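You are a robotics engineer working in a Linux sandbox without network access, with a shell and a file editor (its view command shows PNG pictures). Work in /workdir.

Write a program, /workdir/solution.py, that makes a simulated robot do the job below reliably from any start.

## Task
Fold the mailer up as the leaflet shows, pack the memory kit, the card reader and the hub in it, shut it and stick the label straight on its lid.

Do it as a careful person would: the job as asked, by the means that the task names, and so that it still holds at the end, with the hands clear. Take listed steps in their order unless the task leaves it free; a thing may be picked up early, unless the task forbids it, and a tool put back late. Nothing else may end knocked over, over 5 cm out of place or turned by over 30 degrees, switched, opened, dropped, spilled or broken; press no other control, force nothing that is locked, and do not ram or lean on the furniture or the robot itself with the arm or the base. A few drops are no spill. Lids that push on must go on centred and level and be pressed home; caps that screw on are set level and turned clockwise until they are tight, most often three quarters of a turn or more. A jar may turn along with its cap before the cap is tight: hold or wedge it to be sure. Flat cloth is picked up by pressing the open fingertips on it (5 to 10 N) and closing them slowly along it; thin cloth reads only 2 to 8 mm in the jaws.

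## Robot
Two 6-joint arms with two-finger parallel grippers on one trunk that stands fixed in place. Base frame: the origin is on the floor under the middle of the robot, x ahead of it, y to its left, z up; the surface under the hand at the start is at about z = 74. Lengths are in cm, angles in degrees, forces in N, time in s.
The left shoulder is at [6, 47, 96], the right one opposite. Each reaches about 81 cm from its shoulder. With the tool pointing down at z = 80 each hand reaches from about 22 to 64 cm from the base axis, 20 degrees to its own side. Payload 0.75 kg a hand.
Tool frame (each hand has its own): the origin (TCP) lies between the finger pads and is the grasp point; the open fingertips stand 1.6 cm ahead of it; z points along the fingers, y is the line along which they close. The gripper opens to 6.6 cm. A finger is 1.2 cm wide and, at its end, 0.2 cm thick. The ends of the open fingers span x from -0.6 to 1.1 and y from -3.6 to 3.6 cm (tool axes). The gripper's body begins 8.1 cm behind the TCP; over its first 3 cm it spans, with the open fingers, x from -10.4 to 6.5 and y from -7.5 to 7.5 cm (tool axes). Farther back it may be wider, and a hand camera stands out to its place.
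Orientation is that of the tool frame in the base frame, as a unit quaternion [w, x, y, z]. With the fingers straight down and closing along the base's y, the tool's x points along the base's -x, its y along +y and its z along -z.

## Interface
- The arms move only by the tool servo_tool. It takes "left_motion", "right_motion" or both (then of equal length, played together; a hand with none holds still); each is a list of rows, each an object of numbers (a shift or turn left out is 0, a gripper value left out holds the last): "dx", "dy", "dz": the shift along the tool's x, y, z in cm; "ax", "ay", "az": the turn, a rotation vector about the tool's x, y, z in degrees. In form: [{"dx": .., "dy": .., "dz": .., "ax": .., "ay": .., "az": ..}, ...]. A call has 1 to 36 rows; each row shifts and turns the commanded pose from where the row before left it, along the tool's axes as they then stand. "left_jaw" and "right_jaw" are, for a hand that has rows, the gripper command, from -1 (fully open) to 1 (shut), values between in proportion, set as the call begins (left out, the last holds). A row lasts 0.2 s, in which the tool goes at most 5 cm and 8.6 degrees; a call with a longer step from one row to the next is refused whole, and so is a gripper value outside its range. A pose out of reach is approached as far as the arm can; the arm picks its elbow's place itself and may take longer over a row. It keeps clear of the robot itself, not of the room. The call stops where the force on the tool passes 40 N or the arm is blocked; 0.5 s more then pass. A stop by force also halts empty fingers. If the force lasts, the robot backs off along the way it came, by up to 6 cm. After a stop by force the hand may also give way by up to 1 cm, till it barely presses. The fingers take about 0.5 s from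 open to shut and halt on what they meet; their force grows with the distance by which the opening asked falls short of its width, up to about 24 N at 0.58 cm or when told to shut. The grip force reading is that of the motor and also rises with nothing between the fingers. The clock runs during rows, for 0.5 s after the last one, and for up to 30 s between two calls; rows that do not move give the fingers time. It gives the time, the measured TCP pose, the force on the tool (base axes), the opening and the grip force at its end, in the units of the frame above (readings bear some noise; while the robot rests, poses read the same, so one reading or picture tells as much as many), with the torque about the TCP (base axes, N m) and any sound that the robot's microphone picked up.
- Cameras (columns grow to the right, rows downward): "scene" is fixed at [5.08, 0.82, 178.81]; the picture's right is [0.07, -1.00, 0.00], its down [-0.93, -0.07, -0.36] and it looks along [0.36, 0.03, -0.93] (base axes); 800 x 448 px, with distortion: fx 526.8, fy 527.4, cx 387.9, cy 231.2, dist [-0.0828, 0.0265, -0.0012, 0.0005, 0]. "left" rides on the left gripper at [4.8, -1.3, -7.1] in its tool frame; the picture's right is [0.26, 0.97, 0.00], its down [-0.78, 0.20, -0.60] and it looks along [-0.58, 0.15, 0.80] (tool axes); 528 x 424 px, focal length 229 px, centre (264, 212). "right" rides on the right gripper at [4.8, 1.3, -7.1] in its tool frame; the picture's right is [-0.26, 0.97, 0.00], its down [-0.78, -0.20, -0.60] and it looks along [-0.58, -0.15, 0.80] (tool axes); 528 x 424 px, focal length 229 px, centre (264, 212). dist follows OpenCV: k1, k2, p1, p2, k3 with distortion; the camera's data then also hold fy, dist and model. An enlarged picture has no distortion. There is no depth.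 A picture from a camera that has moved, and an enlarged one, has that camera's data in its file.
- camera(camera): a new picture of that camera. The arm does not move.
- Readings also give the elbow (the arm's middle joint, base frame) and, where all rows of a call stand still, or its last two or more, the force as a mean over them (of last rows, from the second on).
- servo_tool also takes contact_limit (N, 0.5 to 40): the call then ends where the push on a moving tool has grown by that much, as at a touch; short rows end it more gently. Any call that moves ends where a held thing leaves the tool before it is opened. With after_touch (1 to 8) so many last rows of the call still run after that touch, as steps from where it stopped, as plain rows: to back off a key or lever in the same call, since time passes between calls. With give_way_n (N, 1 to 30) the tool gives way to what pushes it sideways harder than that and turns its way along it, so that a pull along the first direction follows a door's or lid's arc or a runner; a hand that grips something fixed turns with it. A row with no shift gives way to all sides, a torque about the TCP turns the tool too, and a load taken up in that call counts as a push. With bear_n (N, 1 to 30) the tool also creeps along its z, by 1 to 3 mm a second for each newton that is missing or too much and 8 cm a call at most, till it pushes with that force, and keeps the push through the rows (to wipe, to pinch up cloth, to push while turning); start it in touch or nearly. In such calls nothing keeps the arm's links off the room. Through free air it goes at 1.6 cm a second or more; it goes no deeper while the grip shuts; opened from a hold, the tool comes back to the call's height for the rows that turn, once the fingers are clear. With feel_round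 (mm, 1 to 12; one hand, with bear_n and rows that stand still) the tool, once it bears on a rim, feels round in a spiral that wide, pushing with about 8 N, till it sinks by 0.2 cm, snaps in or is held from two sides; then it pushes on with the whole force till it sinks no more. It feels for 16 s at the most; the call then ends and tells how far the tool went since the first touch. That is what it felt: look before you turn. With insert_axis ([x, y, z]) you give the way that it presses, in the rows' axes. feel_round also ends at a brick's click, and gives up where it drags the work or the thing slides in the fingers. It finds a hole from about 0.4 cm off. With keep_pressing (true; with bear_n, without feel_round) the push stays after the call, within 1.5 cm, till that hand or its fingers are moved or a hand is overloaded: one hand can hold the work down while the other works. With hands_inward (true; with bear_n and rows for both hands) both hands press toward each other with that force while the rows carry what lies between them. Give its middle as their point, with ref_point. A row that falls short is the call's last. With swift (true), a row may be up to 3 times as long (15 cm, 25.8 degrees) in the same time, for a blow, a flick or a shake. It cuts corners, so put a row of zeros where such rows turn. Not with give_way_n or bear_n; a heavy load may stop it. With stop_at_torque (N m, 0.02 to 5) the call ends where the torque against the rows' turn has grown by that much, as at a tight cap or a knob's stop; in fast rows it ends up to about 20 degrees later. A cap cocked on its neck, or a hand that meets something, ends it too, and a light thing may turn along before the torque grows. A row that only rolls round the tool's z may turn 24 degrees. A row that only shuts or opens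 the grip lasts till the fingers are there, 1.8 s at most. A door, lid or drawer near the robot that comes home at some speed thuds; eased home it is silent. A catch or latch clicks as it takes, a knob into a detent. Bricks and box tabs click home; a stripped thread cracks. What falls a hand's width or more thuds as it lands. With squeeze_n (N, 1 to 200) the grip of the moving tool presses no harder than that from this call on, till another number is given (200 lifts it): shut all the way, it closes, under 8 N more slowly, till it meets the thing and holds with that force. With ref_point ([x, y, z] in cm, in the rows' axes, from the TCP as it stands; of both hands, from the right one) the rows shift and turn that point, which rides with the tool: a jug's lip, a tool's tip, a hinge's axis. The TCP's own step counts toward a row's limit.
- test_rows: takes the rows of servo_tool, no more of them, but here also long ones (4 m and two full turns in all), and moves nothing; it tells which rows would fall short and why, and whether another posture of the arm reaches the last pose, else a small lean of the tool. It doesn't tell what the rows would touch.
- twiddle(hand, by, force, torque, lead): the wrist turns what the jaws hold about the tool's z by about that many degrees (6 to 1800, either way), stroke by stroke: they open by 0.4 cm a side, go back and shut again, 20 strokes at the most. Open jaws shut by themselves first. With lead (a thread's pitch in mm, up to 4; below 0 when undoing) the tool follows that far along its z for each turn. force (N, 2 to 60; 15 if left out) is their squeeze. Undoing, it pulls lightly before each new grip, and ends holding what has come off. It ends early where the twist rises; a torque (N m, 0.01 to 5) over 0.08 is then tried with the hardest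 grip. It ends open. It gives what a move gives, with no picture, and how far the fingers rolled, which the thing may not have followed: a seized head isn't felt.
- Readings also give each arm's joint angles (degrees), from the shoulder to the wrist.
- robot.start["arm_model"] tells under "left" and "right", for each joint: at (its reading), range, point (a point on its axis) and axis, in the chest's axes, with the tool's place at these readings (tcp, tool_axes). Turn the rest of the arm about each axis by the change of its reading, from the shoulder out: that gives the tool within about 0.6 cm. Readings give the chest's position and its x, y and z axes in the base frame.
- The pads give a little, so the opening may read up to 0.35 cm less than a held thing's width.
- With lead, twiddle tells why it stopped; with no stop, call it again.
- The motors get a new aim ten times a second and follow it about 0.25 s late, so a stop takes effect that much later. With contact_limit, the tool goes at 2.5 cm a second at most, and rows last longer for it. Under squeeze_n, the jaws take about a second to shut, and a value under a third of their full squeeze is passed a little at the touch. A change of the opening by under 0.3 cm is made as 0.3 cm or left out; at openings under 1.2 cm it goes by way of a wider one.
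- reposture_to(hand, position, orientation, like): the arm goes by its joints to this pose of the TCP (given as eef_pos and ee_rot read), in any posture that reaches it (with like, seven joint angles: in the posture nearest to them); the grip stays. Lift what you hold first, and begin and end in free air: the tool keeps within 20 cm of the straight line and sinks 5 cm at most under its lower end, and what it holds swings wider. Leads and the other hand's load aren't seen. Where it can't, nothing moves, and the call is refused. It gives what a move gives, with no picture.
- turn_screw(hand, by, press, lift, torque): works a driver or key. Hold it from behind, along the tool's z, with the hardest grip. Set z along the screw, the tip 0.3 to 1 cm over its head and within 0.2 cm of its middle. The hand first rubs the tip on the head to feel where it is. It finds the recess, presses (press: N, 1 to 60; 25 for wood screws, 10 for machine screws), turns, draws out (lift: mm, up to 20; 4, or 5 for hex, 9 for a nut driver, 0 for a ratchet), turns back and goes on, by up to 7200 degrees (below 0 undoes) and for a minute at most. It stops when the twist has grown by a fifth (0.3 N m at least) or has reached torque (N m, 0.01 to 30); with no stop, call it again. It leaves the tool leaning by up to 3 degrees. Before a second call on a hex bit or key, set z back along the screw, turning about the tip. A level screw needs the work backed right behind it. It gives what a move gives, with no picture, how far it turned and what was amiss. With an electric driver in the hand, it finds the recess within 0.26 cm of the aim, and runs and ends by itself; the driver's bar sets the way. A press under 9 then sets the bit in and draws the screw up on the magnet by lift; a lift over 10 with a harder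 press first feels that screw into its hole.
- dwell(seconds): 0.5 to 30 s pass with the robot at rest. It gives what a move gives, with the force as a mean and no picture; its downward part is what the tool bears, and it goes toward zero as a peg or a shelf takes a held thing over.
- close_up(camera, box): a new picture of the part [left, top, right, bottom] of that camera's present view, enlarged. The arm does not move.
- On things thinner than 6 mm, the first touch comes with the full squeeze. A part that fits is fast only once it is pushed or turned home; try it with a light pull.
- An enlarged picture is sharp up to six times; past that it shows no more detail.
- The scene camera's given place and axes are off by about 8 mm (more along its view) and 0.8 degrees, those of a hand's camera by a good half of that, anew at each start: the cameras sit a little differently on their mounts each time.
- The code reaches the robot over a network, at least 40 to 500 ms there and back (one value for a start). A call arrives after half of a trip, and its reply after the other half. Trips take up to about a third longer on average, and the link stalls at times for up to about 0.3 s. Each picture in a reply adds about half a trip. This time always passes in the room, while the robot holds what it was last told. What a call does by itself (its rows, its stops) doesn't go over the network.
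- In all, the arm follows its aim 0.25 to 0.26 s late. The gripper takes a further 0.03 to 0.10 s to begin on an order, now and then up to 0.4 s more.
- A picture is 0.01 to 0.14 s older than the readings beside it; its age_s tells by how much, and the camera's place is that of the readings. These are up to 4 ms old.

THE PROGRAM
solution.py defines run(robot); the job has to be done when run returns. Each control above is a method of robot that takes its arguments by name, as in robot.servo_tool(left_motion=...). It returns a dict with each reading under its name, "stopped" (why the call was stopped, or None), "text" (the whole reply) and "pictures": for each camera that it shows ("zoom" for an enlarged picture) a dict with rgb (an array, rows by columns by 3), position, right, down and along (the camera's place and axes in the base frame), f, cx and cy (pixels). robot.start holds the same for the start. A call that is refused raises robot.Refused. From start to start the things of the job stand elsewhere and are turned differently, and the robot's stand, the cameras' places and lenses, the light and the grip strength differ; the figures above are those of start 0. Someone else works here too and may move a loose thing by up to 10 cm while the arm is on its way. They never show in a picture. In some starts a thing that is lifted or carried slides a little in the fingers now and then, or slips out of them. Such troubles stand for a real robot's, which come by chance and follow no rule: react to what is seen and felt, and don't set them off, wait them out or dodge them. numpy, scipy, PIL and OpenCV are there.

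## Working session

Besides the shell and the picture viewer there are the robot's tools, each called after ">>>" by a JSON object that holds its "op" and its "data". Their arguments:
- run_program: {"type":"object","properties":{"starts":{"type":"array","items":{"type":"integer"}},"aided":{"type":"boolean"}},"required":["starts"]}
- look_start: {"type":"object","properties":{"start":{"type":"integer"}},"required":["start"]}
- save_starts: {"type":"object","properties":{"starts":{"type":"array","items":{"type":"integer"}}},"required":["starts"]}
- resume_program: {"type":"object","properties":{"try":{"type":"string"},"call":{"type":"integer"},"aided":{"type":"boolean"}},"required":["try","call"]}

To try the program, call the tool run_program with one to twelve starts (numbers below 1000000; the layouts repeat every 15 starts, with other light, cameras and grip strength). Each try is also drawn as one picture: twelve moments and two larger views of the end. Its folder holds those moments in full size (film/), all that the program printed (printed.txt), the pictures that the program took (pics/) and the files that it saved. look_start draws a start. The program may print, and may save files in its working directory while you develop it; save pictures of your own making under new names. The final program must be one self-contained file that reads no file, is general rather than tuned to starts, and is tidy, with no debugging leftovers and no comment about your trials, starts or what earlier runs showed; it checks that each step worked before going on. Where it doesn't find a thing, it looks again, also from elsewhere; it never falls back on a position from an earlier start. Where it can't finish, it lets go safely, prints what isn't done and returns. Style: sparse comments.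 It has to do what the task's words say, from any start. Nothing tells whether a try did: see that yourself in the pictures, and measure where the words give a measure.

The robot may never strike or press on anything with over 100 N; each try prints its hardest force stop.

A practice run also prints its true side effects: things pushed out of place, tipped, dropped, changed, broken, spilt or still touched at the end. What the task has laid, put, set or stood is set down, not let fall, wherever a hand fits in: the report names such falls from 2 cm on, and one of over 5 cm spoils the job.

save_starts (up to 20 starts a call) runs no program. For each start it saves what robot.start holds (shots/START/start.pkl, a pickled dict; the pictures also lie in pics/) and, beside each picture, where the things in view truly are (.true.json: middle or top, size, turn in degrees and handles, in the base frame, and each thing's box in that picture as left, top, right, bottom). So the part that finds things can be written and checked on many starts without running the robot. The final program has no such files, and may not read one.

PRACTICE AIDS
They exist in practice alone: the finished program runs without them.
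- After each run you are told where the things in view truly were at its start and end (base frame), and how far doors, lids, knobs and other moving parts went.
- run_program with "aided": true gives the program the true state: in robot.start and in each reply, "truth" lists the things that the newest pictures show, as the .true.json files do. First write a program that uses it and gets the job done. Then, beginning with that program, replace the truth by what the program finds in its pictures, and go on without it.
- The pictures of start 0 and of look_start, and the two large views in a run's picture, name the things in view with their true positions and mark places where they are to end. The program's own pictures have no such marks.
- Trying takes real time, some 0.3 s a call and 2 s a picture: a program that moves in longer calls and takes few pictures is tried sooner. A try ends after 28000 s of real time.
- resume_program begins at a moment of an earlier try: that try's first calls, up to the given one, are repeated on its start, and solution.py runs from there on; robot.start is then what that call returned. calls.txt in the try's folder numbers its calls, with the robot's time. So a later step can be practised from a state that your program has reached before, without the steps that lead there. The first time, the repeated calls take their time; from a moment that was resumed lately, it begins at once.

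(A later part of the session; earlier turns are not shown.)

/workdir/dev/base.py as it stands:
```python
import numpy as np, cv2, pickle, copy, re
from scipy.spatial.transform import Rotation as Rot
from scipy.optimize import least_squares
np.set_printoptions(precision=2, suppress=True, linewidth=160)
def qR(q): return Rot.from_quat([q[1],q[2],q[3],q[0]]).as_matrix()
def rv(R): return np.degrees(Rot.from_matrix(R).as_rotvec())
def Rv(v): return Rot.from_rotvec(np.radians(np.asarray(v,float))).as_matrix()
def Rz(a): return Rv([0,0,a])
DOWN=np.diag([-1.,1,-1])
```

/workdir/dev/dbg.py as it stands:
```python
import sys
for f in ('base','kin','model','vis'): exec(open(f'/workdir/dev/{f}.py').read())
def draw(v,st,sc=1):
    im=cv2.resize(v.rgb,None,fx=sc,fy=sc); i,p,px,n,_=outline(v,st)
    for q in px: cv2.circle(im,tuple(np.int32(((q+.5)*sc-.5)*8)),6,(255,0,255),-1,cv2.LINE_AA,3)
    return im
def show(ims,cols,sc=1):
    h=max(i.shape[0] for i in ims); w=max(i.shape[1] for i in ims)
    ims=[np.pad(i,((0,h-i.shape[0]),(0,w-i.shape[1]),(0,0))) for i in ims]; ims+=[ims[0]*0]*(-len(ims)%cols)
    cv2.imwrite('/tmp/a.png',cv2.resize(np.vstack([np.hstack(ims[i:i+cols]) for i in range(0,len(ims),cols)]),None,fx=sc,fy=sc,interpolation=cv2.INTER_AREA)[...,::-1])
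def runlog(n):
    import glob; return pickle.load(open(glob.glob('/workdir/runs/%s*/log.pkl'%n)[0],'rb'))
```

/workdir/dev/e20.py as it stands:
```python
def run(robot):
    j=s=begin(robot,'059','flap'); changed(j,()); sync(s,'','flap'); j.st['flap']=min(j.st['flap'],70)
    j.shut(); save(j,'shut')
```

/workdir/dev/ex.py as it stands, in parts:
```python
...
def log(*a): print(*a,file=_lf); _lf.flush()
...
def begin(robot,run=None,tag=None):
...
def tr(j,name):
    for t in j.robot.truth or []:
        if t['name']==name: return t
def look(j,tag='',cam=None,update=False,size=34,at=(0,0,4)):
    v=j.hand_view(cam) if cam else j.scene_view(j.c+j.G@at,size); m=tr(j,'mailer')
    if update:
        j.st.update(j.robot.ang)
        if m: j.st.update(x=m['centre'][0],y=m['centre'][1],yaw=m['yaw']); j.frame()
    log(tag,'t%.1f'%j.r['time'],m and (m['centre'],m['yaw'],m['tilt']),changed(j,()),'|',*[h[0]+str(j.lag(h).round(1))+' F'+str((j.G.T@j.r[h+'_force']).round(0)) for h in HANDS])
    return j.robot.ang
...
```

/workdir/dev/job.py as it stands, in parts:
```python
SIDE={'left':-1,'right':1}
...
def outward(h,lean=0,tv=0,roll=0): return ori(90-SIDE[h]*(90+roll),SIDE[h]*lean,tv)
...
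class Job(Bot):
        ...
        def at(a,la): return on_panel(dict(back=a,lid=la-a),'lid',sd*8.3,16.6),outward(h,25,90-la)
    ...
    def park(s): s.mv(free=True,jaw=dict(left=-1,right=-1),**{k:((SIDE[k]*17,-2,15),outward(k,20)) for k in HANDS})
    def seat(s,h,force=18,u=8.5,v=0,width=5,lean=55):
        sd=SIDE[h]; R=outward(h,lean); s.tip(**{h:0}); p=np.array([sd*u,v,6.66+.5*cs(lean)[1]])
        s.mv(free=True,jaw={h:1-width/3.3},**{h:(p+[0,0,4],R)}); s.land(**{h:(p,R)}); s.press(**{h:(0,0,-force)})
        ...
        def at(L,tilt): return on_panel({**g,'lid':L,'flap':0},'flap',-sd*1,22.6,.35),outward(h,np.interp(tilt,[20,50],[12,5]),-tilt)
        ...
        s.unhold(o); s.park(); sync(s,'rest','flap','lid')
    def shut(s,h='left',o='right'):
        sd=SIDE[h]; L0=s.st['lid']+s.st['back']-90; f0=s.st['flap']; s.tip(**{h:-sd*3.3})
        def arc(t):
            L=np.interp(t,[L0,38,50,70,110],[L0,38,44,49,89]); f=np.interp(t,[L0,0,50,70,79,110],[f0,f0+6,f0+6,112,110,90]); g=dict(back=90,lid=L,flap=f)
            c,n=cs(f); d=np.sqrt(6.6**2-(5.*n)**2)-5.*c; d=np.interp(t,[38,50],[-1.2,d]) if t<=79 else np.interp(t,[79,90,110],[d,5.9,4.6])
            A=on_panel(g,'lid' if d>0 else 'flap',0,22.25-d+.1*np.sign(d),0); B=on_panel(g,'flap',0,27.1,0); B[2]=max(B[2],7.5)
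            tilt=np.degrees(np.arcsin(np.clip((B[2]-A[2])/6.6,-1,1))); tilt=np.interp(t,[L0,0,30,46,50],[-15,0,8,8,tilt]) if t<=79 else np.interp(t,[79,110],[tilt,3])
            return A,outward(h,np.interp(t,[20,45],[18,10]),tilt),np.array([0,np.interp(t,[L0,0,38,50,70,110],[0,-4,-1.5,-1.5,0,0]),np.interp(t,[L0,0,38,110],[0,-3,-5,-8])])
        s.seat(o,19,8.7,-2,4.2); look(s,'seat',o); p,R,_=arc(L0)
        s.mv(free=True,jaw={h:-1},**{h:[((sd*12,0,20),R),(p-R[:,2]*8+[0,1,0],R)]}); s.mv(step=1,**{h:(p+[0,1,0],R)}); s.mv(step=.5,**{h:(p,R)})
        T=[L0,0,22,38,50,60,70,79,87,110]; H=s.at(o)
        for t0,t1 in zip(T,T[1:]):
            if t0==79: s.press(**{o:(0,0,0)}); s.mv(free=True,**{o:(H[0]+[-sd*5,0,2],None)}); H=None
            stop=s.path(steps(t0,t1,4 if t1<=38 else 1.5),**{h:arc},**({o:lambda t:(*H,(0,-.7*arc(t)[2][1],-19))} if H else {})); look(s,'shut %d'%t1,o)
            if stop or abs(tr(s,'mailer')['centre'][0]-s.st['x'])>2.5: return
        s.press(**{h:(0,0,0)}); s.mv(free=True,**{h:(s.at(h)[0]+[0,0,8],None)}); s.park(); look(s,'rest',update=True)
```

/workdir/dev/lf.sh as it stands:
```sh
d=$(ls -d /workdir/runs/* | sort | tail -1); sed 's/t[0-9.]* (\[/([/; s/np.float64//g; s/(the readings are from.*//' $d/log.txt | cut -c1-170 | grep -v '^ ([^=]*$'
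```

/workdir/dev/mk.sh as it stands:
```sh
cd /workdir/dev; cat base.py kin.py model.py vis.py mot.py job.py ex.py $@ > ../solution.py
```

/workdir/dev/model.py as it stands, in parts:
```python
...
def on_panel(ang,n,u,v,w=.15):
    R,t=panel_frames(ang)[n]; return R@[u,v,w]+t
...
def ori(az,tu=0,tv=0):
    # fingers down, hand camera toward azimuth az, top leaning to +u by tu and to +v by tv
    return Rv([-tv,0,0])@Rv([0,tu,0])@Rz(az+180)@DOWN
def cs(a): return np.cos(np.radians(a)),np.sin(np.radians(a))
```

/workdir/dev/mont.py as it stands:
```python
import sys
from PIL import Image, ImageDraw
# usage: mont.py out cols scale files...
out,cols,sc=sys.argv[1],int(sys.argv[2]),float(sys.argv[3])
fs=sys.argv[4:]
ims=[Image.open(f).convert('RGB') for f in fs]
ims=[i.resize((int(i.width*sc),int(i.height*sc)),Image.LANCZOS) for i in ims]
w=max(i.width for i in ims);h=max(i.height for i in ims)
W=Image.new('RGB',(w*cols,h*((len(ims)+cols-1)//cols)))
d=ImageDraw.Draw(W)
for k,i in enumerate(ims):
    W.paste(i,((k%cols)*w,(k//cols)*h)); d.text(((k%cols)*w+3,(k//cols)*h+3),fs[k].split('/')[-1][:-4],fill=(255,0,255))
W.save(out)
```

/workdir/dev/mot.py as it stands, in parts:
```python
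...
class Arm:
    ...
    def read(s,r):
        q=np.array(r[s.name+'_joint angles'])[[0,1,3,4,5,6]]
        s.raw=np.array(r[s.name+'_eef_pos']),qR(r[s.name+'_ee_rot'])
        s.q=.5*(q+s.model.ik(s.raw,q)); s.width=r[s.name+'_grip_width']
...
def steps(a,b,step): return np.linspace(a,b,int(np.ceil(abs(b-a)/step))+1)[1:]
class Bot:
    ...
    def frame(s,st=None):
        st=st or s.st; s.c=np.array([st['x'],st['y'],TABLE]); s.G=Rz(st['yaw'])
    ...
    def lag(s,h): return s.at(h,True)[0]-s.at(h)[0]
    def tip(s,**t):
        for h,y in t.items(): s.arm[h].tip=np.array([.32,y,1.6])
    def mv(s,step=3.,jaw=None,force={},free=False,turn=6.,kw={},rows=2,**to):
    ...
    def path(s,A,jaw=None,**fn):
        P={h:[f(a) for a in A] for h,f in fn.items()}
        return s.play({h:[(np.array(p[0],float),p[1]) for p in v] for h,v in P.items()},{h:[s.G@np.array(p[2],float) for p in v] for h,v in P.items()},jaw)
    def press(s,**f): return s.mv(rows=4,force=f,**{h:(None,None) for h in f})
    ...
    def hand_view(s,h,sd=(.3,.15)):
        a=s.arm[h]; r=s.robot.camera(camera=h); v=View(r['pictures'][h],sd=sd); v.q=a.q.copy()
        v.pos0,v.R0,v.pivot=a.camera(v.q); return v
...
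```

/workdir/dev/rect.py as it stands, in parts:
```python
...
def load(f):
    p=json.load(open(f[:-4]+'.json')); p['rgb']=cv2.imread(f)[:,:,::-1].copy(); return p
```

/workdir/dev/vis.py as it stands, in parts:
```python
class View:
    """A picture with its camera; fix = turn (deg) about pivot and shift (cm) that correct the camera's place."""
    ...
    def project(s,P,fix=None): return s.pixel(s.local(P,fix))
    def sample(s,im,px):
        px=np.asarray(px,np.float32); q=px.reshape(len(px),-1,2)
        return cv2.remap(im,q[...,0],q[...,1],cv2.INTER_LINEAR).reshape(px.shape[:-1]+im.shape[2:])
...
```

```bash
cd /workdir
python - <<'E'
s=open('dev/job.py').read()
i=s.index("    def shut(s")
s=s[:i]+'''    def shut(s,h='left',o='right'):
        sd=SIDE[h]; L0=s.st['lid']+s.st['back']-90; f0=s.st['flap']; s.tip(**{h:-sd*3.3}); bias=np.zeros(3)
        def arc(t):
            L=np.interp(t,[L0,38,50,70,110],[L0,38,44,49,89]); f=np.interp(t,[L0,0,50,70,79,110],[f0,f0+6,f0+6,112,110,90]); g=dict(back=90,lid=L,flap=f)
            c,n=cs(f); d=np.sqrt(6.6**2-(5.*n)**2)-5.*c; d=np.interp(t,[38,50],[-1.2,d]) if t<=79 else np.interp(t,[79,90,110],[d,5.9,4.6])
            A=on_panel(g,'lid' if d>0 else 'flap',0,22.25-d+.1*np.sign(d),0); B=on_panel(g,'flap',0,27.1,0); B[2]=max(B[2],7.5)
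            tilt=np.degrees(np.arcsin(np.clip((B[2]-A[2])/6.6,-1,1))); tilt=np.interp(t,[L0,0,30,46,50],[-15,0,8,8,tilt]) if t<=79 else np.interp(t,[79,110],[tilt,3])
            return A+bias,outward(h,np.interp(t,[20,45],[18,10]),tilt),np.array([0,np.interp(t,[L0,0,38,50,70,110],[0,-2,0,0,2,0]),np.interp(t,[L0,0,38,79,110],[0,-1,-2,-3,-8])])
        s.seat(o,19,8.25,-2,4.2); look(s,'seat',o); p,R,_=arc(L0)
        s.mv(free=True,jaw={h:-1},**{h:[((sd*12,0,20),R),(p-R[:,2]*8+[0,1,0],R)]}); s.mv(step=1,**{h:(p+[0,1,0],R)}); s.mv(step=.5,**{h:(p,R)})
        T=[L0,0,22,38,44,50,57,64,70,79,87,110]; H=s.at(o)
        for t0,t1 in zip(T,T[1:]):
            if t0==87: s.press(**{o:(0,0,0)}); s.mv(free=True,**{o:(H[0]+[-sd*6,0,1],None)}); H=None
            stop=s.path(steps(t0,t1,4 if t1<=38 else 1.5),**{h:arc},**({o:lambda t:(*H,(sd*2,-.7*arc(t)[2][1],-19))} if H else {})); look(s,'shut %d %s'%(t1,bias),o)
            bias[:]=np.clip(bias-.6*(s.lag(h)+bias),-1,1)
            if stop or abs(tr(s,'mailer')['centre'][0]-s.st['x'])>2.5: return
        s.press(**{h:(0,0,0)}); s.mv(free=True,**{h:(s.at(h)[0]+[0,0,8],None)}); s.park(); look(s,'rest',update=True)
'''
open('dev/job.py','w').write(s)
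E
sh dev/mk.sh e20.py
```

```text
(no output)
```

>>> {"op": "resume_program", "data": {"try": "runs/059_start3", "call": 558, "aided": true}}

```text
start 3: the program ran to its end; ended at 870 s after 38 calls; force stops 0; side effects: none; picture: runs/063_start3/film.png
truly, at the start (base frame, cm): mailer middle [35.4, 11.3, 74.1], turned -87.0 degrees; memory kit middle [45.4, 42.0, 75.2], turned 82.0 degrees; mailer inside top [35.8, 11.3, 74.3], turned -87.0 degrees; card reader middle [52.9, 40.9, 75.2], turned 82.0 degrees; hub middle [60.5, 39.9, 75.2], turned 82.0 degrees; label middle [32.9, -32.3, 81.5], turned -95.0 degrees; mailer right outer wall middle [35.9, -1.3, 74.1], turned to -0.0 degrees (shut 90.0, open 0.0); mailer right wall top middle [36.1, -4.8, 74.1], turned to 0.0 degrees (shut 90.0, open 0.0); mailer right inner wall middle [36.2, -8.4, 74.1], turned to 0.0 degrees (shut 90.0, open 0.0); mailer right front ear middle [27.4, -0.4, 74.1], turned to -0.0 degrees (shut 90.0, open 0.0); mailer right back ear middle [44.4, 0.3, 74.1], turned to 0.0 degrees (shut 90.0, open 0.0); mailer left inner wall middle [34.5, 31.0, 74.1], turned to 0.0 degrees (shut 90.0, open 0.0); mailer left wall top middle [34.6, 27.5, 74.1], turned to 0.0 degrees (shut 90.0, open 0.0); order tray middle [52.9, 40.9, 74.4], turned 82.0 degrees; mailer left back ear middle [43.3, 23.1, 74.1], turned to 0.0 degrees (shut 90.0, open 0.0); mailer front wall middle [26.7, 10.9, 74.1], turned to 0.0 degrees (shut 90.0, open 0.0)
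truly, at the end (base frame, cm): mailer middle [32.1, 3.5, 74.1], turned -91.0 degrees; memory kit middle [45.4, 42.0, 75.2], turned 82.0 degrees; mailer inside top [32.5, 3.5, 74.3], turned -91.0 degrees; card reader middle [52.9, 40.9, 75.2], turned 82.0 degrees; hub middle [60.5, 39.9, 75.2], turned 82.0 degrees; label middle [32.9, -32.3, 81.5], turned -95.0 degrees; mailer right wall top middle [31.9, -5.5, 80.6], turned to 93.5 degrees (shut 90.0, open 0.0); mailer left wall top middle [32.3, 12.5, 80.6], turned to 93.6 degrees (shut 90.0, open 0.0); mailer right outer wall middle [31.9, -5.9, 77.4], turned to 89.6 degrees (shut 90.0, open 0.0); mailer right lid wing middle [32.1, -4.5, 78.0], turned to 94.1 degrees (shut 90.0, open 0.0); mailer right inner wall middle [31.9, -5.1, 77.4], turned to 85.8 degrees (shut 90.0, open 0.0); mailer left outer wall middle [32.3, 12.8, 77.4], turned to 89.6 degrees (shut 90.0, open 0.0); mailer left lid wing middle [32.4, 11.5, 78.0], turned to 95.0 degrees (shut 90.0, open 0.0); mailer left inner wall middle [32.3, 12.1, 77.4], turned to 85.7 degrees (shut 90.0, open 0.0); mailer lid middle [32.1, 3.5, 80.4], turned to 91.3 degrees (shut 90.0, open 0.0); mailer tuck flap middle [27.0, 3.6, 77.3], turned to 88.3 degrees (shut 90.0, open 0.0)
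truly, parts that move: mailer right outer wall turns from 90 (shut) to 0 (open) degrees: -0 at the start, -0 to 90.4 on the way, 89.6 at the end; mailer right wall top turns from 90 (shut) to 0 (open) degrees: 0 at the start, 0 to 94.9 on the way, 93.5 at the end; mailer right inner wall turns from 90 (shut) to 0 (open) degrees: 0 at the start, 0 to 86 on the way, 85.8 at the end; mailer right front ear turns from 90 (shut) to 0 (open) degrees: -0 at the start, -0 to -0 on the way, -0 at the end; mailer right back ear turns from 90 (shut) to 0 (open) degrees: 0 at the start, 0 to 0 on the way, 0 at the end; mailer left inner wall turns from 90 (shut) to 0 (open) degrees: 0 at the start, 0 to 85.7 on the way, 85.7 at the end; mailer left wall top turns from 90 (shut) to 0 (open) degrees: 0 at the start, 0 to 93.7 on the way, 93.6 at the end; mailer left back ear turns from 90 (shut) to 0 (open) degrees: 0 at the start, 0 to 89.5 on the way, 89.5 at the end
```

```bash
cd /workdir; sh dev/lf.sh; d=$(ls -d runs/* | sort | tail -1); ls $d/pics | tail -16 | tr '\n' ' '
```

```text
 ([34.1, 4.4, 74.1], -94.0, 0) front=90 back=90 lid=-44 flap=128 | l[0.  0.1 0.4] F[ 3.  5. -1.] r[-0.   0.   0.2] F[ 1. -0. -5.]
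seat ([33.9, 3.4, 74.2], -92.0, 0) lid=-39 | l[-0.   0.   0.4] F[ 3.  1. -1.] r[-0.2 -0.1 -0.2] F[-2.  1. 17.]
shut 0 [0. 0. 0.] ([33.9, 3.4, 74.1], -92.0, 0) lid=6 flap=67 | l[ 0.3 -0.4 -0.2] F[ 6.  8. -0.] r[-0.2 -0.  -0.2] F[ 1. -1. 18.]
shut 22 [-0.19  0.24  0.14] ([33.9, 3.4, 74.1], -92.0, 0) lid=26 wingR=103 | l[ 0.1 -0.1 -0.1] F[3. 4. 0.] r[-0.3 -0.  -0.2] F[ 2. -2. 17.]
shut 38 [-0.13  0.17  0.14] ([33.9, 3.4, 74.1], -92.0, 0) lid=41 wingR=110 | l[0. 0. 0.] F[-1.  2.  4.] r[-0.3 -0.  -0.2] F[ 2.  1. 18.]
shut 44 [-0.06  0.05  0.05] ([33.9, 3.4, 74.1], -92.0, 0) lid=38 | l[0.1 0.2 0.2] F[-7. -5.  2.] r[-0.3 -0.  -0.2] F[ 2.  0. 18.]
shut 50 [-0.1  -0.13 -0.07] ([33.9, 3.4, 74.1], -92.0, 0) lid=44 wingR=112 flap=78 | l[ 0.1 -0.  -0.2] F[4. 3. 2.] r[-0.3 -0.1 -0.2] F[ 1.  1. 18.]
shut 57 [-0.09 -0.04  0.06] ([33.9, 3.4, 74.1], -92.0, 0) flap=90 | l[ 0.1 -0.1 -0.1] F[1. 1. 3.] r[-0.2 -0.  -0.2] F[ 1. -0. 16.]
shut 64 [-0.07  0.05  0.08] ([33.9, 3.4, 74.1], -92.0, 0) flap=107 | l[-0.   0.2  0. ] F[-6. -6.  2.] r[-0.2 -0.1 -0.2] F[ 2. -0. 19.]
shut 70 [-0.   -0.07  0.01] ([33.9, 3.4, 74.1], -92.0, 0) flap=115 | l[0.  0.1 0.1] F[-6. -8.  3.] r[-0.2 -0.  -0.2] F[ 3.  1. 18.]
shut 79 [-0.02 -0.07 -0.03] ([33.9, 3.4, 74.1], -92.0, 0) lid=56 wingR=118 | l[ 0.   0.2 -0. ] F[8. 5. 1.] r[-0.2 -0.  -0.2] F[ 1.  1. 18.]
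shut 87 [-0.02 -0.15  0.  ] ([33.9, 3.4, 74.1], -92.0, 0) flap=111 | l[-0.1  0.8  0.4] F[-4. -4.  5.] r[-0.2 -0.1 -0.3] F[ 3. -2. 17.]
shut 110 [ 0.06 -0.55 -0.24] ([32.3, 3.7, 74.1], -91.0, 0) lid=91 wingR=94 flap=88 | l[-0.3  0.6  0. ] F[ 0.  4. 12.] r[ 0.1 -0.   0.2] F[-4.  4. -4.]
rest ([32.1, 3.5, 74.1], -91.0, 0)  | l[0.  0.1 0. ] F[ 4.  5. -0.] r[-0.1  0.1  0. ] F[ 1.  1. -5.]
== saved shut call 596 t 869.8
644_right.json 644_right.png 646_right.json 646_right.png 648_right.json 648_right.png 650_right.json 650_right.png 652_right.json 652_right.png 654_right.json 654_right.png 659_right.json 659_right.png 663_zoom.json 663_zoom.png 
```

```bash
cd /workdir; d=runs/063_start3; python dev/mont.py /tmp/a.png 3 0.7 $d/pics/646_right.png $d/pics/652_right.png $d/pics/663_zoom.png; tail -5 $d/calls.txt | cut -c1-200; ls $d $d/film
```

```text
592 864.8 s camera
593 866.4 s servo_tool
594 867.8 s servo_tool
595 869.8 s servo_tool
596 870.1 s close_up
runs/063_start3:
calls.txt
film
film.png
log.txt
pics
printed.txt
solution.py
state_shut.pkl

runs/063_start3/film:
00_820s.png
01_820s.png
02_820s.png
03_865s.png
04_865s.png
05_865s.png
06_865s.png
07_865s.png
08_865s.png
09_870s.png
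10_870s.png
11_870s.png
```

View /tmp/a.png

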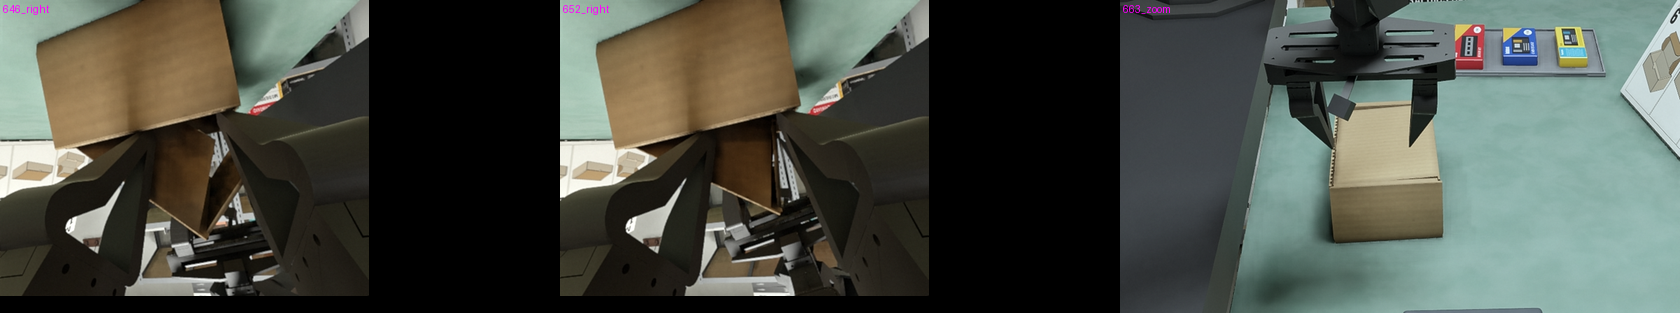

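```bash
cd /workdir; ls shots/3 shots/3/pics; python - <<'E'
import json,glob
for s in (3,):
    for f in sorted(glob.glob(f'shots/{s}/pics/*.true.json')):
        d=json.load(open(f))
        for t in (d if isinstance(d,list) else d.get('things',d)):
            if not t['name'].startswith('mailer '): print(f[-22:],t)
E
python - <<'E'
exec(open('/workdir/dev/dbg.py').read())
import json,glob
ims=[]
for s in range(15):
    st=pickle.load(open(f'/workdir/shots/{s}/start.pkl','rb')); v=View(st['pictures']['scene'])
    xs,ys=np.meshgrid(np.arange(75,15,-.2),np.arange(72,-55,-.2),indexing='ij')
    P=np.stack([xs,ys,xs*0+76],-1); ims.append(v.sample(v.rgb,v.project(P)))
show(ims,3,.95)
E
```

```text
shots/3:
pics
start.pkl

shots/3/pics:
000_left.json
000_left.png
000_left.true.json
000_right.json
000_right.png
000_right.true.json
000_scene.json
000_scene.png
000_scene.true.json
ics/000_left.true.json {'name': 'mailer', 'centre': [35.4, 11.3, 74.1], 'size': [18.6, 10.8, 0.3], 'yaw': -87.0, 'tilt': 0, 'foot_top_z': [74.0, 74.3], 'box': [0, 0, 147, 45]}
ics/000_left.true.json {'name': 'memory kit', 'centre': [45.4, 42.0, 75.2], 'size': [14.0, 4.6, 1.6], 'yaw': 82.0, 'tilt': 0, 'foot_top_z': [74.4, 76.0], 'box': [246, 95, 347, 164]}
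ics/000_left.true.json {'name': 'card reader', 'centre': [52.9, 40.9, 75.2], 'size': [11.0, 5.0, 1.6], 'yaw': 82.0, 'tilt': 0, 'foot_top_z': [74.4, 76.0], 'box': [238, 148, 312, 200]}
ics/000_left.true.json {'name': 'hub', 'centre': [60.5, 39.9, 75.2], 'size': [12.0, 4.0, 1.6], 'yaw': 82.0, 'tilt': 0, 'foot_top_z': [74.4, 76.0], 'box': [222, 189, 292, 230]}
ics/000_left.true.json {'name': 'label', 'centre': [32.9, -32.3, 81.5], 'size': [6.0, 8.0, 0.0], 'yaw': -95.0, 'tilt': 0, 'foot_top_z': [81.4, 81.6]}
ics/000_left.true.json {'name': 'order tray', 'centre': [52.9, 40.9, 74.4], 'size': [17.0, 24.0, 0.8], 'yaw': 82.0, 'tilt': 0, 'foot_top_z': [74.0, 74.8], 'box': [206, 73, 361, 238]}
cs/000_right.true.json {'name': 'mailer', 'centre': [35.4, 11.3, 74.1], 'size': [18.6, 10.8, 0.3], 'yaw': -87.0, 'tilt': 0, 'foot_top_z': [74.0, 74.3], 'box': [295, 0, 465, 140]}
cs/000_right.true.json {'name': 'memory kit', 'centre': [45.4, 42.0, 75.2], 'size': [14.0, 4.6, 1.6], 'yaw': 82.0, 'tilt': 0, 'foot_top_z': [74.4, 76.0]}
cs/000_right.true.json {'name': 'card reader', 'centre': [52.9, 40.9, 75.2], 'size': [11.0, 5.0, 1.6], 'yaw': 82.0, 'tilt': 0, 'foot_top_z': [74.4, 76.0]}
cs/000_right.true.json {'name': 'hub', 'centre': [60.5, 39.9, 75.2], 'size': [12.0, 4.0, 1.6], 'yaw': 82.0, 'tilt': 0, 'foot_top_z': [74.4, 76.0]}
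cs/000_right.true.json {'name': 'label', 'centre': [32.9, -32.3, 81.5], 'size': [6.0, 8.0, 0.0], 'yaw': -95.0, 'tilt': 0, 'foot_top_z': [81.4, 81.6], 'box': [0, 113, 62, 186]}
cs/000_right.true.json {'name': 'order tray', 'centre': [52.9, 40.9, 74.4], 'size': [17.0, 24.0, 0.8], 'yaw': 82.0, 'tilt': 0, 'foot_top_z': [74.0, 74.8], 'box': [510, 134, 528, 167]}
cs/000_scene.true.json {'name': 'mailer', 'centre': [35.4, 11.3, 74.1], 'size': [18.6, 10.8, 0.3], 'yaw': -87.0, 'tilt': 0, 'foot_top_z': [74.0, 74.3], 'box': [324, 237, 391, 288]}
cs/000_scene.true.json {'name': 'memory kit', 'centre': [45.4, 42.0, 75.2], 'size': [14.0, 4.6, 1.6], 'yaw': 82.0, 'tilt': 0, 'foot_top_z': [74.4, 76.0], 'box': [378, 180, 398, 208]}
cs/000_scene.true.json {'name': 'card reader', 'centre': [52.9, 40.9, 75.2], 'size': [11.0, 5.0, 1.6], 'yaw': 82.0, 'tilt': 0, 'foot_top_z': [74.4, 76.0], 'box': [410, 183, 431, 205]}
cs/000_scene.true.json {'name': 'hub', 'centre': [60.5, 39.9, 75.2], 'size': [12.0, 4.0, 1.6], 'yaw': 82.0, 'tilt': 0, 'foot_top_z': [74.4, 76.0], 'box': [442, 182, 462, 207]}
cs/000_scene.true.json {'name': 'label', 'centre': [32.9, -32.3, 81.5], 'size': [6.0, 8.0, 0.0], 'yaw': -95.0, 'tilt': 0, 'foot_top_z': [81.4, 81.6], 'box': [317, 367, 387, 405]}
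cs/000_scene.true.json {'name': 'order tray', 'centre': [52.9, 40.9, 74.4], 'size': [17.0, 24.0, 0.8], 'yaw': 82.0, 'tilt': 0, 'foot_top_z': [74.0, 74.8], 'box': [369, 183, 473, 213]}
```

View /tmp/a.png

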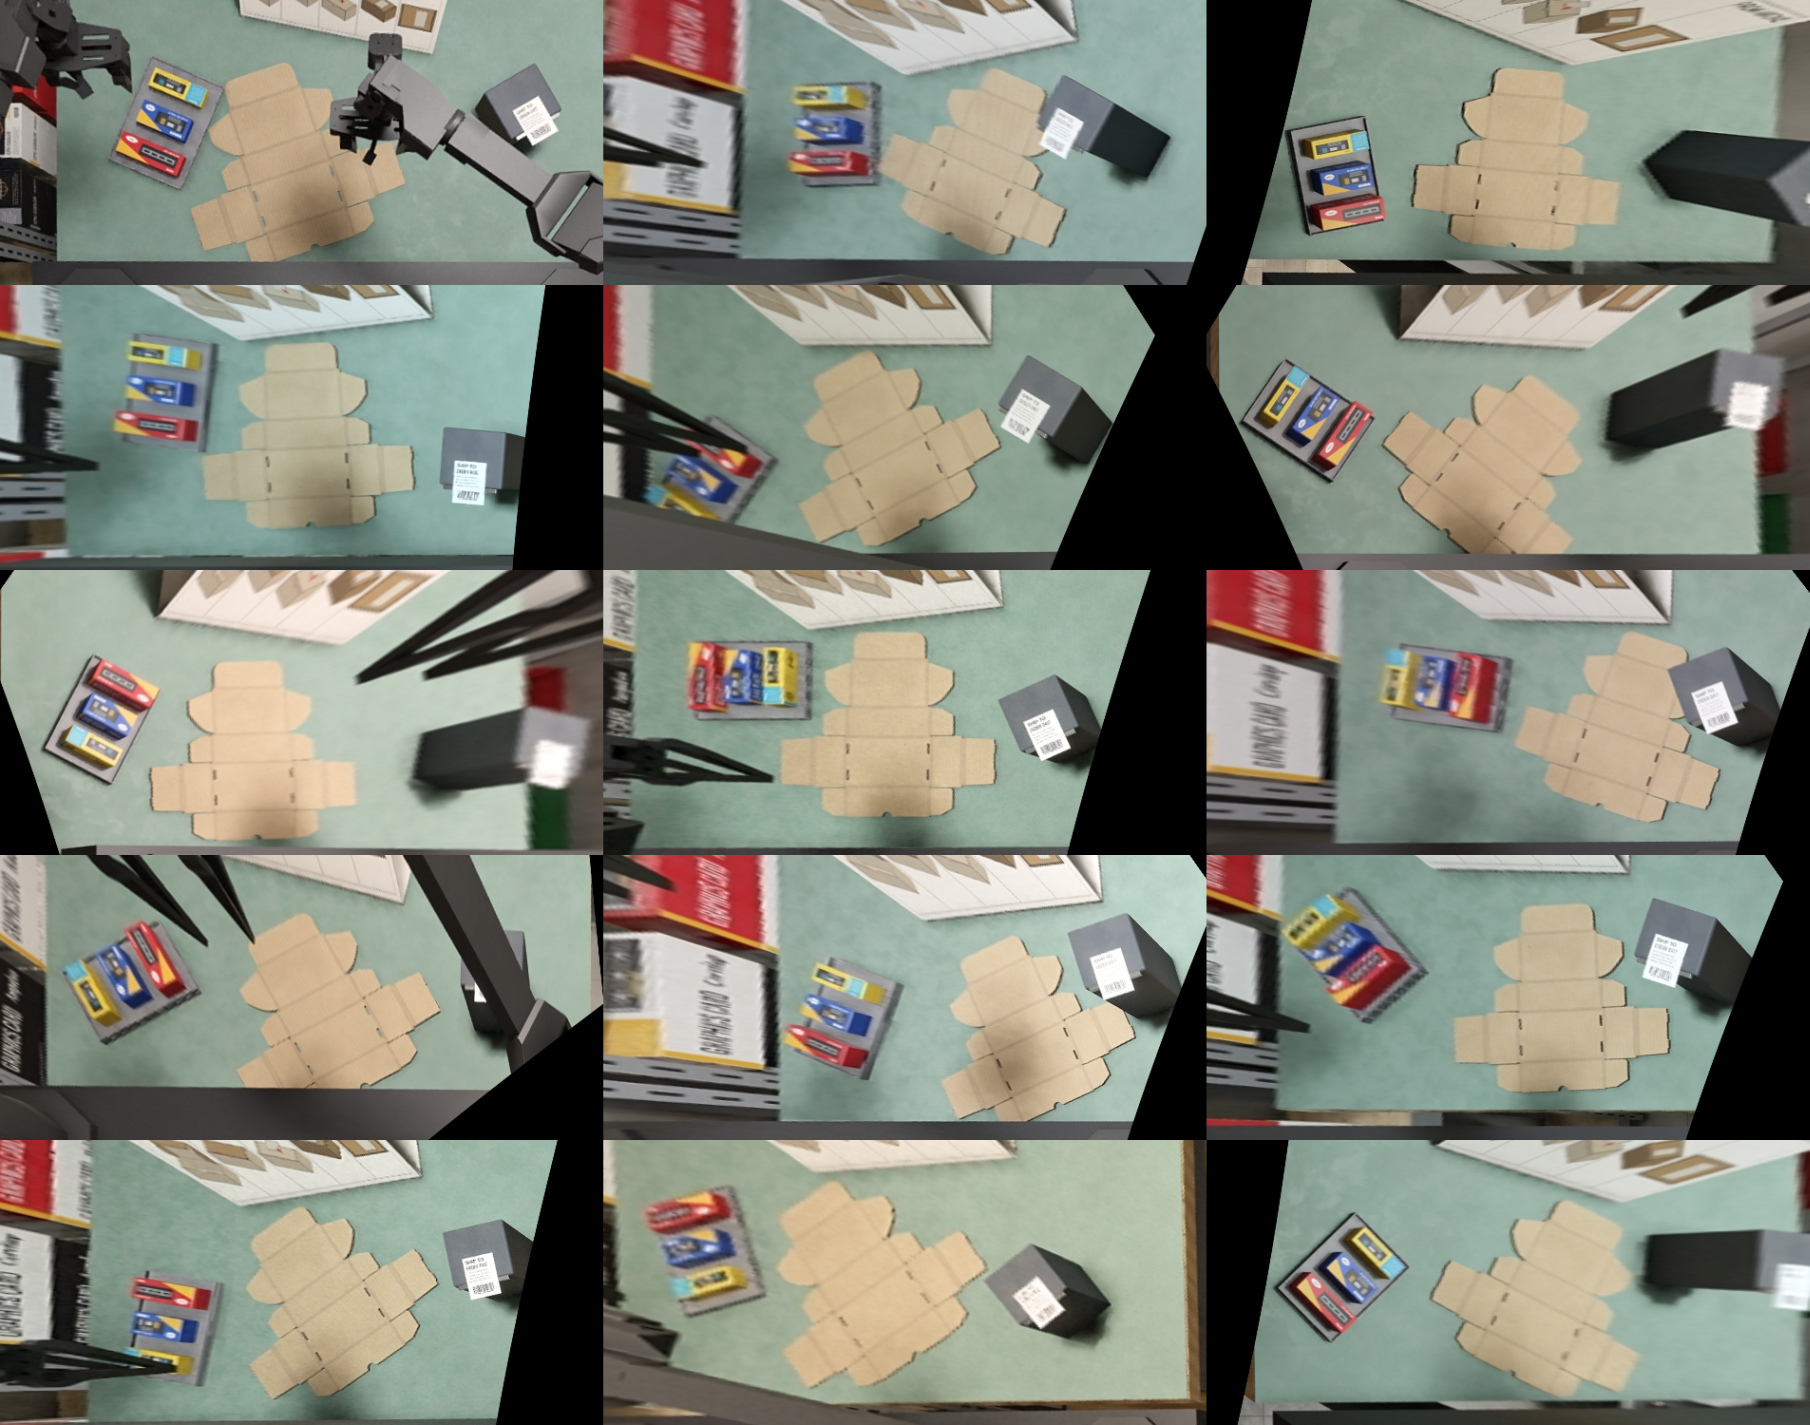

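```bash
cd /workdir; cat > dev/e21.py <<'E'
def run(robot):
    j=s=begin(robot,'063','shut'); box=dict(s.st)
    s.frame(dict(x=32.9,y=-32.3,yaw=-95)); h='right'; s.tip(right=0)
    s.mv(free=True,right=((-6,-2,22),outward(h,10))); s.mv(free=True,right=((0,-2,14),outward(h,0))); s.hand_view(h)
    s.robot.close_up(camera=h,box=[130,100,400,320])
    s.mv(free=True,right=((-6,-4,12),ori(180,-30,-10))) if 0 else None
    s.mv(free=True,right=((2,-4,10),outward(h,45,-10))); s.hand_view(h); s.robot.close_up(camera=h,box=[170,100,400,290])
    s.mv(free=True,right=((5,-4,7),outward(h,65,-10))); s.hand_view(h); s.robot.close_up(camera=h,box=[170,100,400,290])
    log([t for t in s.robot.truth if 'mailer' not in t['name']])
E
sh dev/mk.sh e21.py
```

```text
(no output)
```

>>> {"op": "resume_program", "data": {"try": "runs/063_start3", "call": 596, "aided": true}}

```text
start 3: the program ran to its end; ended at 880 s after 10 calls; force stops 0; side effects: post label feed is still touched; picture: runs/064_start3/film.png
truly, at the start (base frame, cm): mailer middle [35.4, 11.3, 74.1], turned -87.0 degrees; memory kit middle [45.4, 42.0, 75.2], turned 82.0 degrees; mailer inside top [35.8, 11.3, 74.3], turned -87.0 degrees; card reader middle [52.9, 40.9, 75.2], turned 82.0 degrees; hub middle [60.5, 39.9, 75.2], turned 82.0 degrees; label middle [32.9, -32.3, 81.5], turned -95.0 degrees; mailer right outer wall middle [35.9, -1.3, 74.1], turned to -0.0 degrees (shut 90.0, open 0.0); mailer right wall top middle [36.1, -4.8, 74.1], turned to 0.0 degrees (shut 90.0, open 0.0); mailer right inner wall middle [36.2, -8.4, 74.1], turned to 0.0 degrees (shut 90.0, open 0.0); mailer right front ear middle [27.4, -0.4, 74.1], turned to -0.0 degrees (shut 90.0, open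 0.0); mailer right back ear middle [44.4, 0.3, 74.1], turned to 0.0 degrees (shut 90.0, open 0.0); mailer left inner wall middle [34.5, 31.0, 74.1], turned to 0.0 degrees (shut 90.0, open 0.0); mailer left wall top middle [34.6, 27.5, 74.1], turned to 0.0 degrees (shut 90.0, open 0.0); order tray middle [52.9, 40.9, 74.4], turned 82.0 degrees; mailer left back ear middle [43.3, 23.1, 74.1], turned to 0.0 degrees (shut 90.0, open 0.0); mailer front wall middle [26.7, 10.9, 74.1], turned to 0.0 degrees (shut 90.0, open 0.0)
truly, at the end (base frame, cm): mailer middle [32.1, 3.5, 74.1], turned -91.0 degrees; memory kit middle [45.4, 42.0, 75.2], turned 82.0 degrees; mailer inside top [32.5, 3.5, 74.3], turned -91.0 degrees; card reader middle [52.9, 40.9, 75.2], turned 82.0 degrees; hub middle [60.5, 39.9, 75.2], turned 82.0 degrees; label middle [32.9, -32.3, 81.5], turned -95.0 degrees; label feeder middle [37.1, -32.7, 77.7], turned -95.0 degrees; mailer left wall top middle [32.3, 12.5, 80.6], turned to 93.6 degrees (shut 90.0, open 0.0); mailer left outer wall middle [32.3, 12.8, 77.4], turned to 89.6 degrees (shut 90.0, open 0.0); mailer left lid wing middle [32.4, 11.5, 78.0], turned to 95.0 degrees (shut 90.0, open 0.0); mailer left inner wall middle [32.3, 12.1, 77.4], turned to 85.7 degrees (shut 90.0, open 0.0); mailer lid middle [32.1, 3.5, 80.4], turned to 91.3 degrees (shut 90.0, open 0.0); mailer front wall middle [26.7, 3.6, 77.4], turned to 89.2 degrees (shut 90.0, open 0.0); mailer tuck flap middle [27.0, 3.6, 77.3], turned to 88.3 degrees (shut 90.0, open 0.0); mailer back wall middle [37.5, 3.4, 77.4], turned to 91.2 degrees (shut 90.0, open 0.0); mailer right wall top middle [31.9, -5.5, 80.6], turned to 93.5 degrees (shut 90.0, open 0.0)
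truly, parts that move: mailer right outer wall turns from 90 (shut) to 0 (open) degrees: -0 at the start, -0 to 90.4 on the way, 89.6 at the end; mailer right wall top turns from 90 (shut) to 0 (open) degrees: 0 at the start, 0 to 94.9 on the way, 93.5 at the end; mailer right inner wall turns from 90 (shut) to 0 (open) degrees: 0 at the start, 0 to 86 on the way, 85.8 at the end; mailer right front ear turns from 90 (shut) to 0 (open) degrees: -0 at the start, -0 to -0 on the way, -0 at the end; mailer right back ear turns from 90 (shut) to 0 (open) degrees: 0 at the start, 0 to 0 on the way, 0 at the end; mailer left inner wall turns from 90 (shut) to 0 (open) degrees: 0 at the start, 0 to 85.7 on the way, 85.7 at the end; mailer left wall top turns from 90 (shut) to 0 (open) degrees: 0 at the start, 0 to 93.7 on the way, 93.6 at the end; mailer left back ear turns from 90 (shut) to 0 (open) degrees: 0 at the start, 0 to 89.5 on the way, 89.5 at the end
```

```bash
cd /workdir; sh dev/lf.sh; d=$(ls -d runs/* | sort | tail -1); python dev/mont.py /tmp/a.png 3 1 $(ls $d/pics/*.png | tail -6)
```

```text
[{'name': 'memory kit', 'centre': [45.4, 42.0, 75.2], 'size': [14.0, 4.6, 1.6], 'yaw': 82.0, 'tilt': 0, 'foot_top_z': [74.4, 76.0]}, {'name': 'card reader', 'centre': [52
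```

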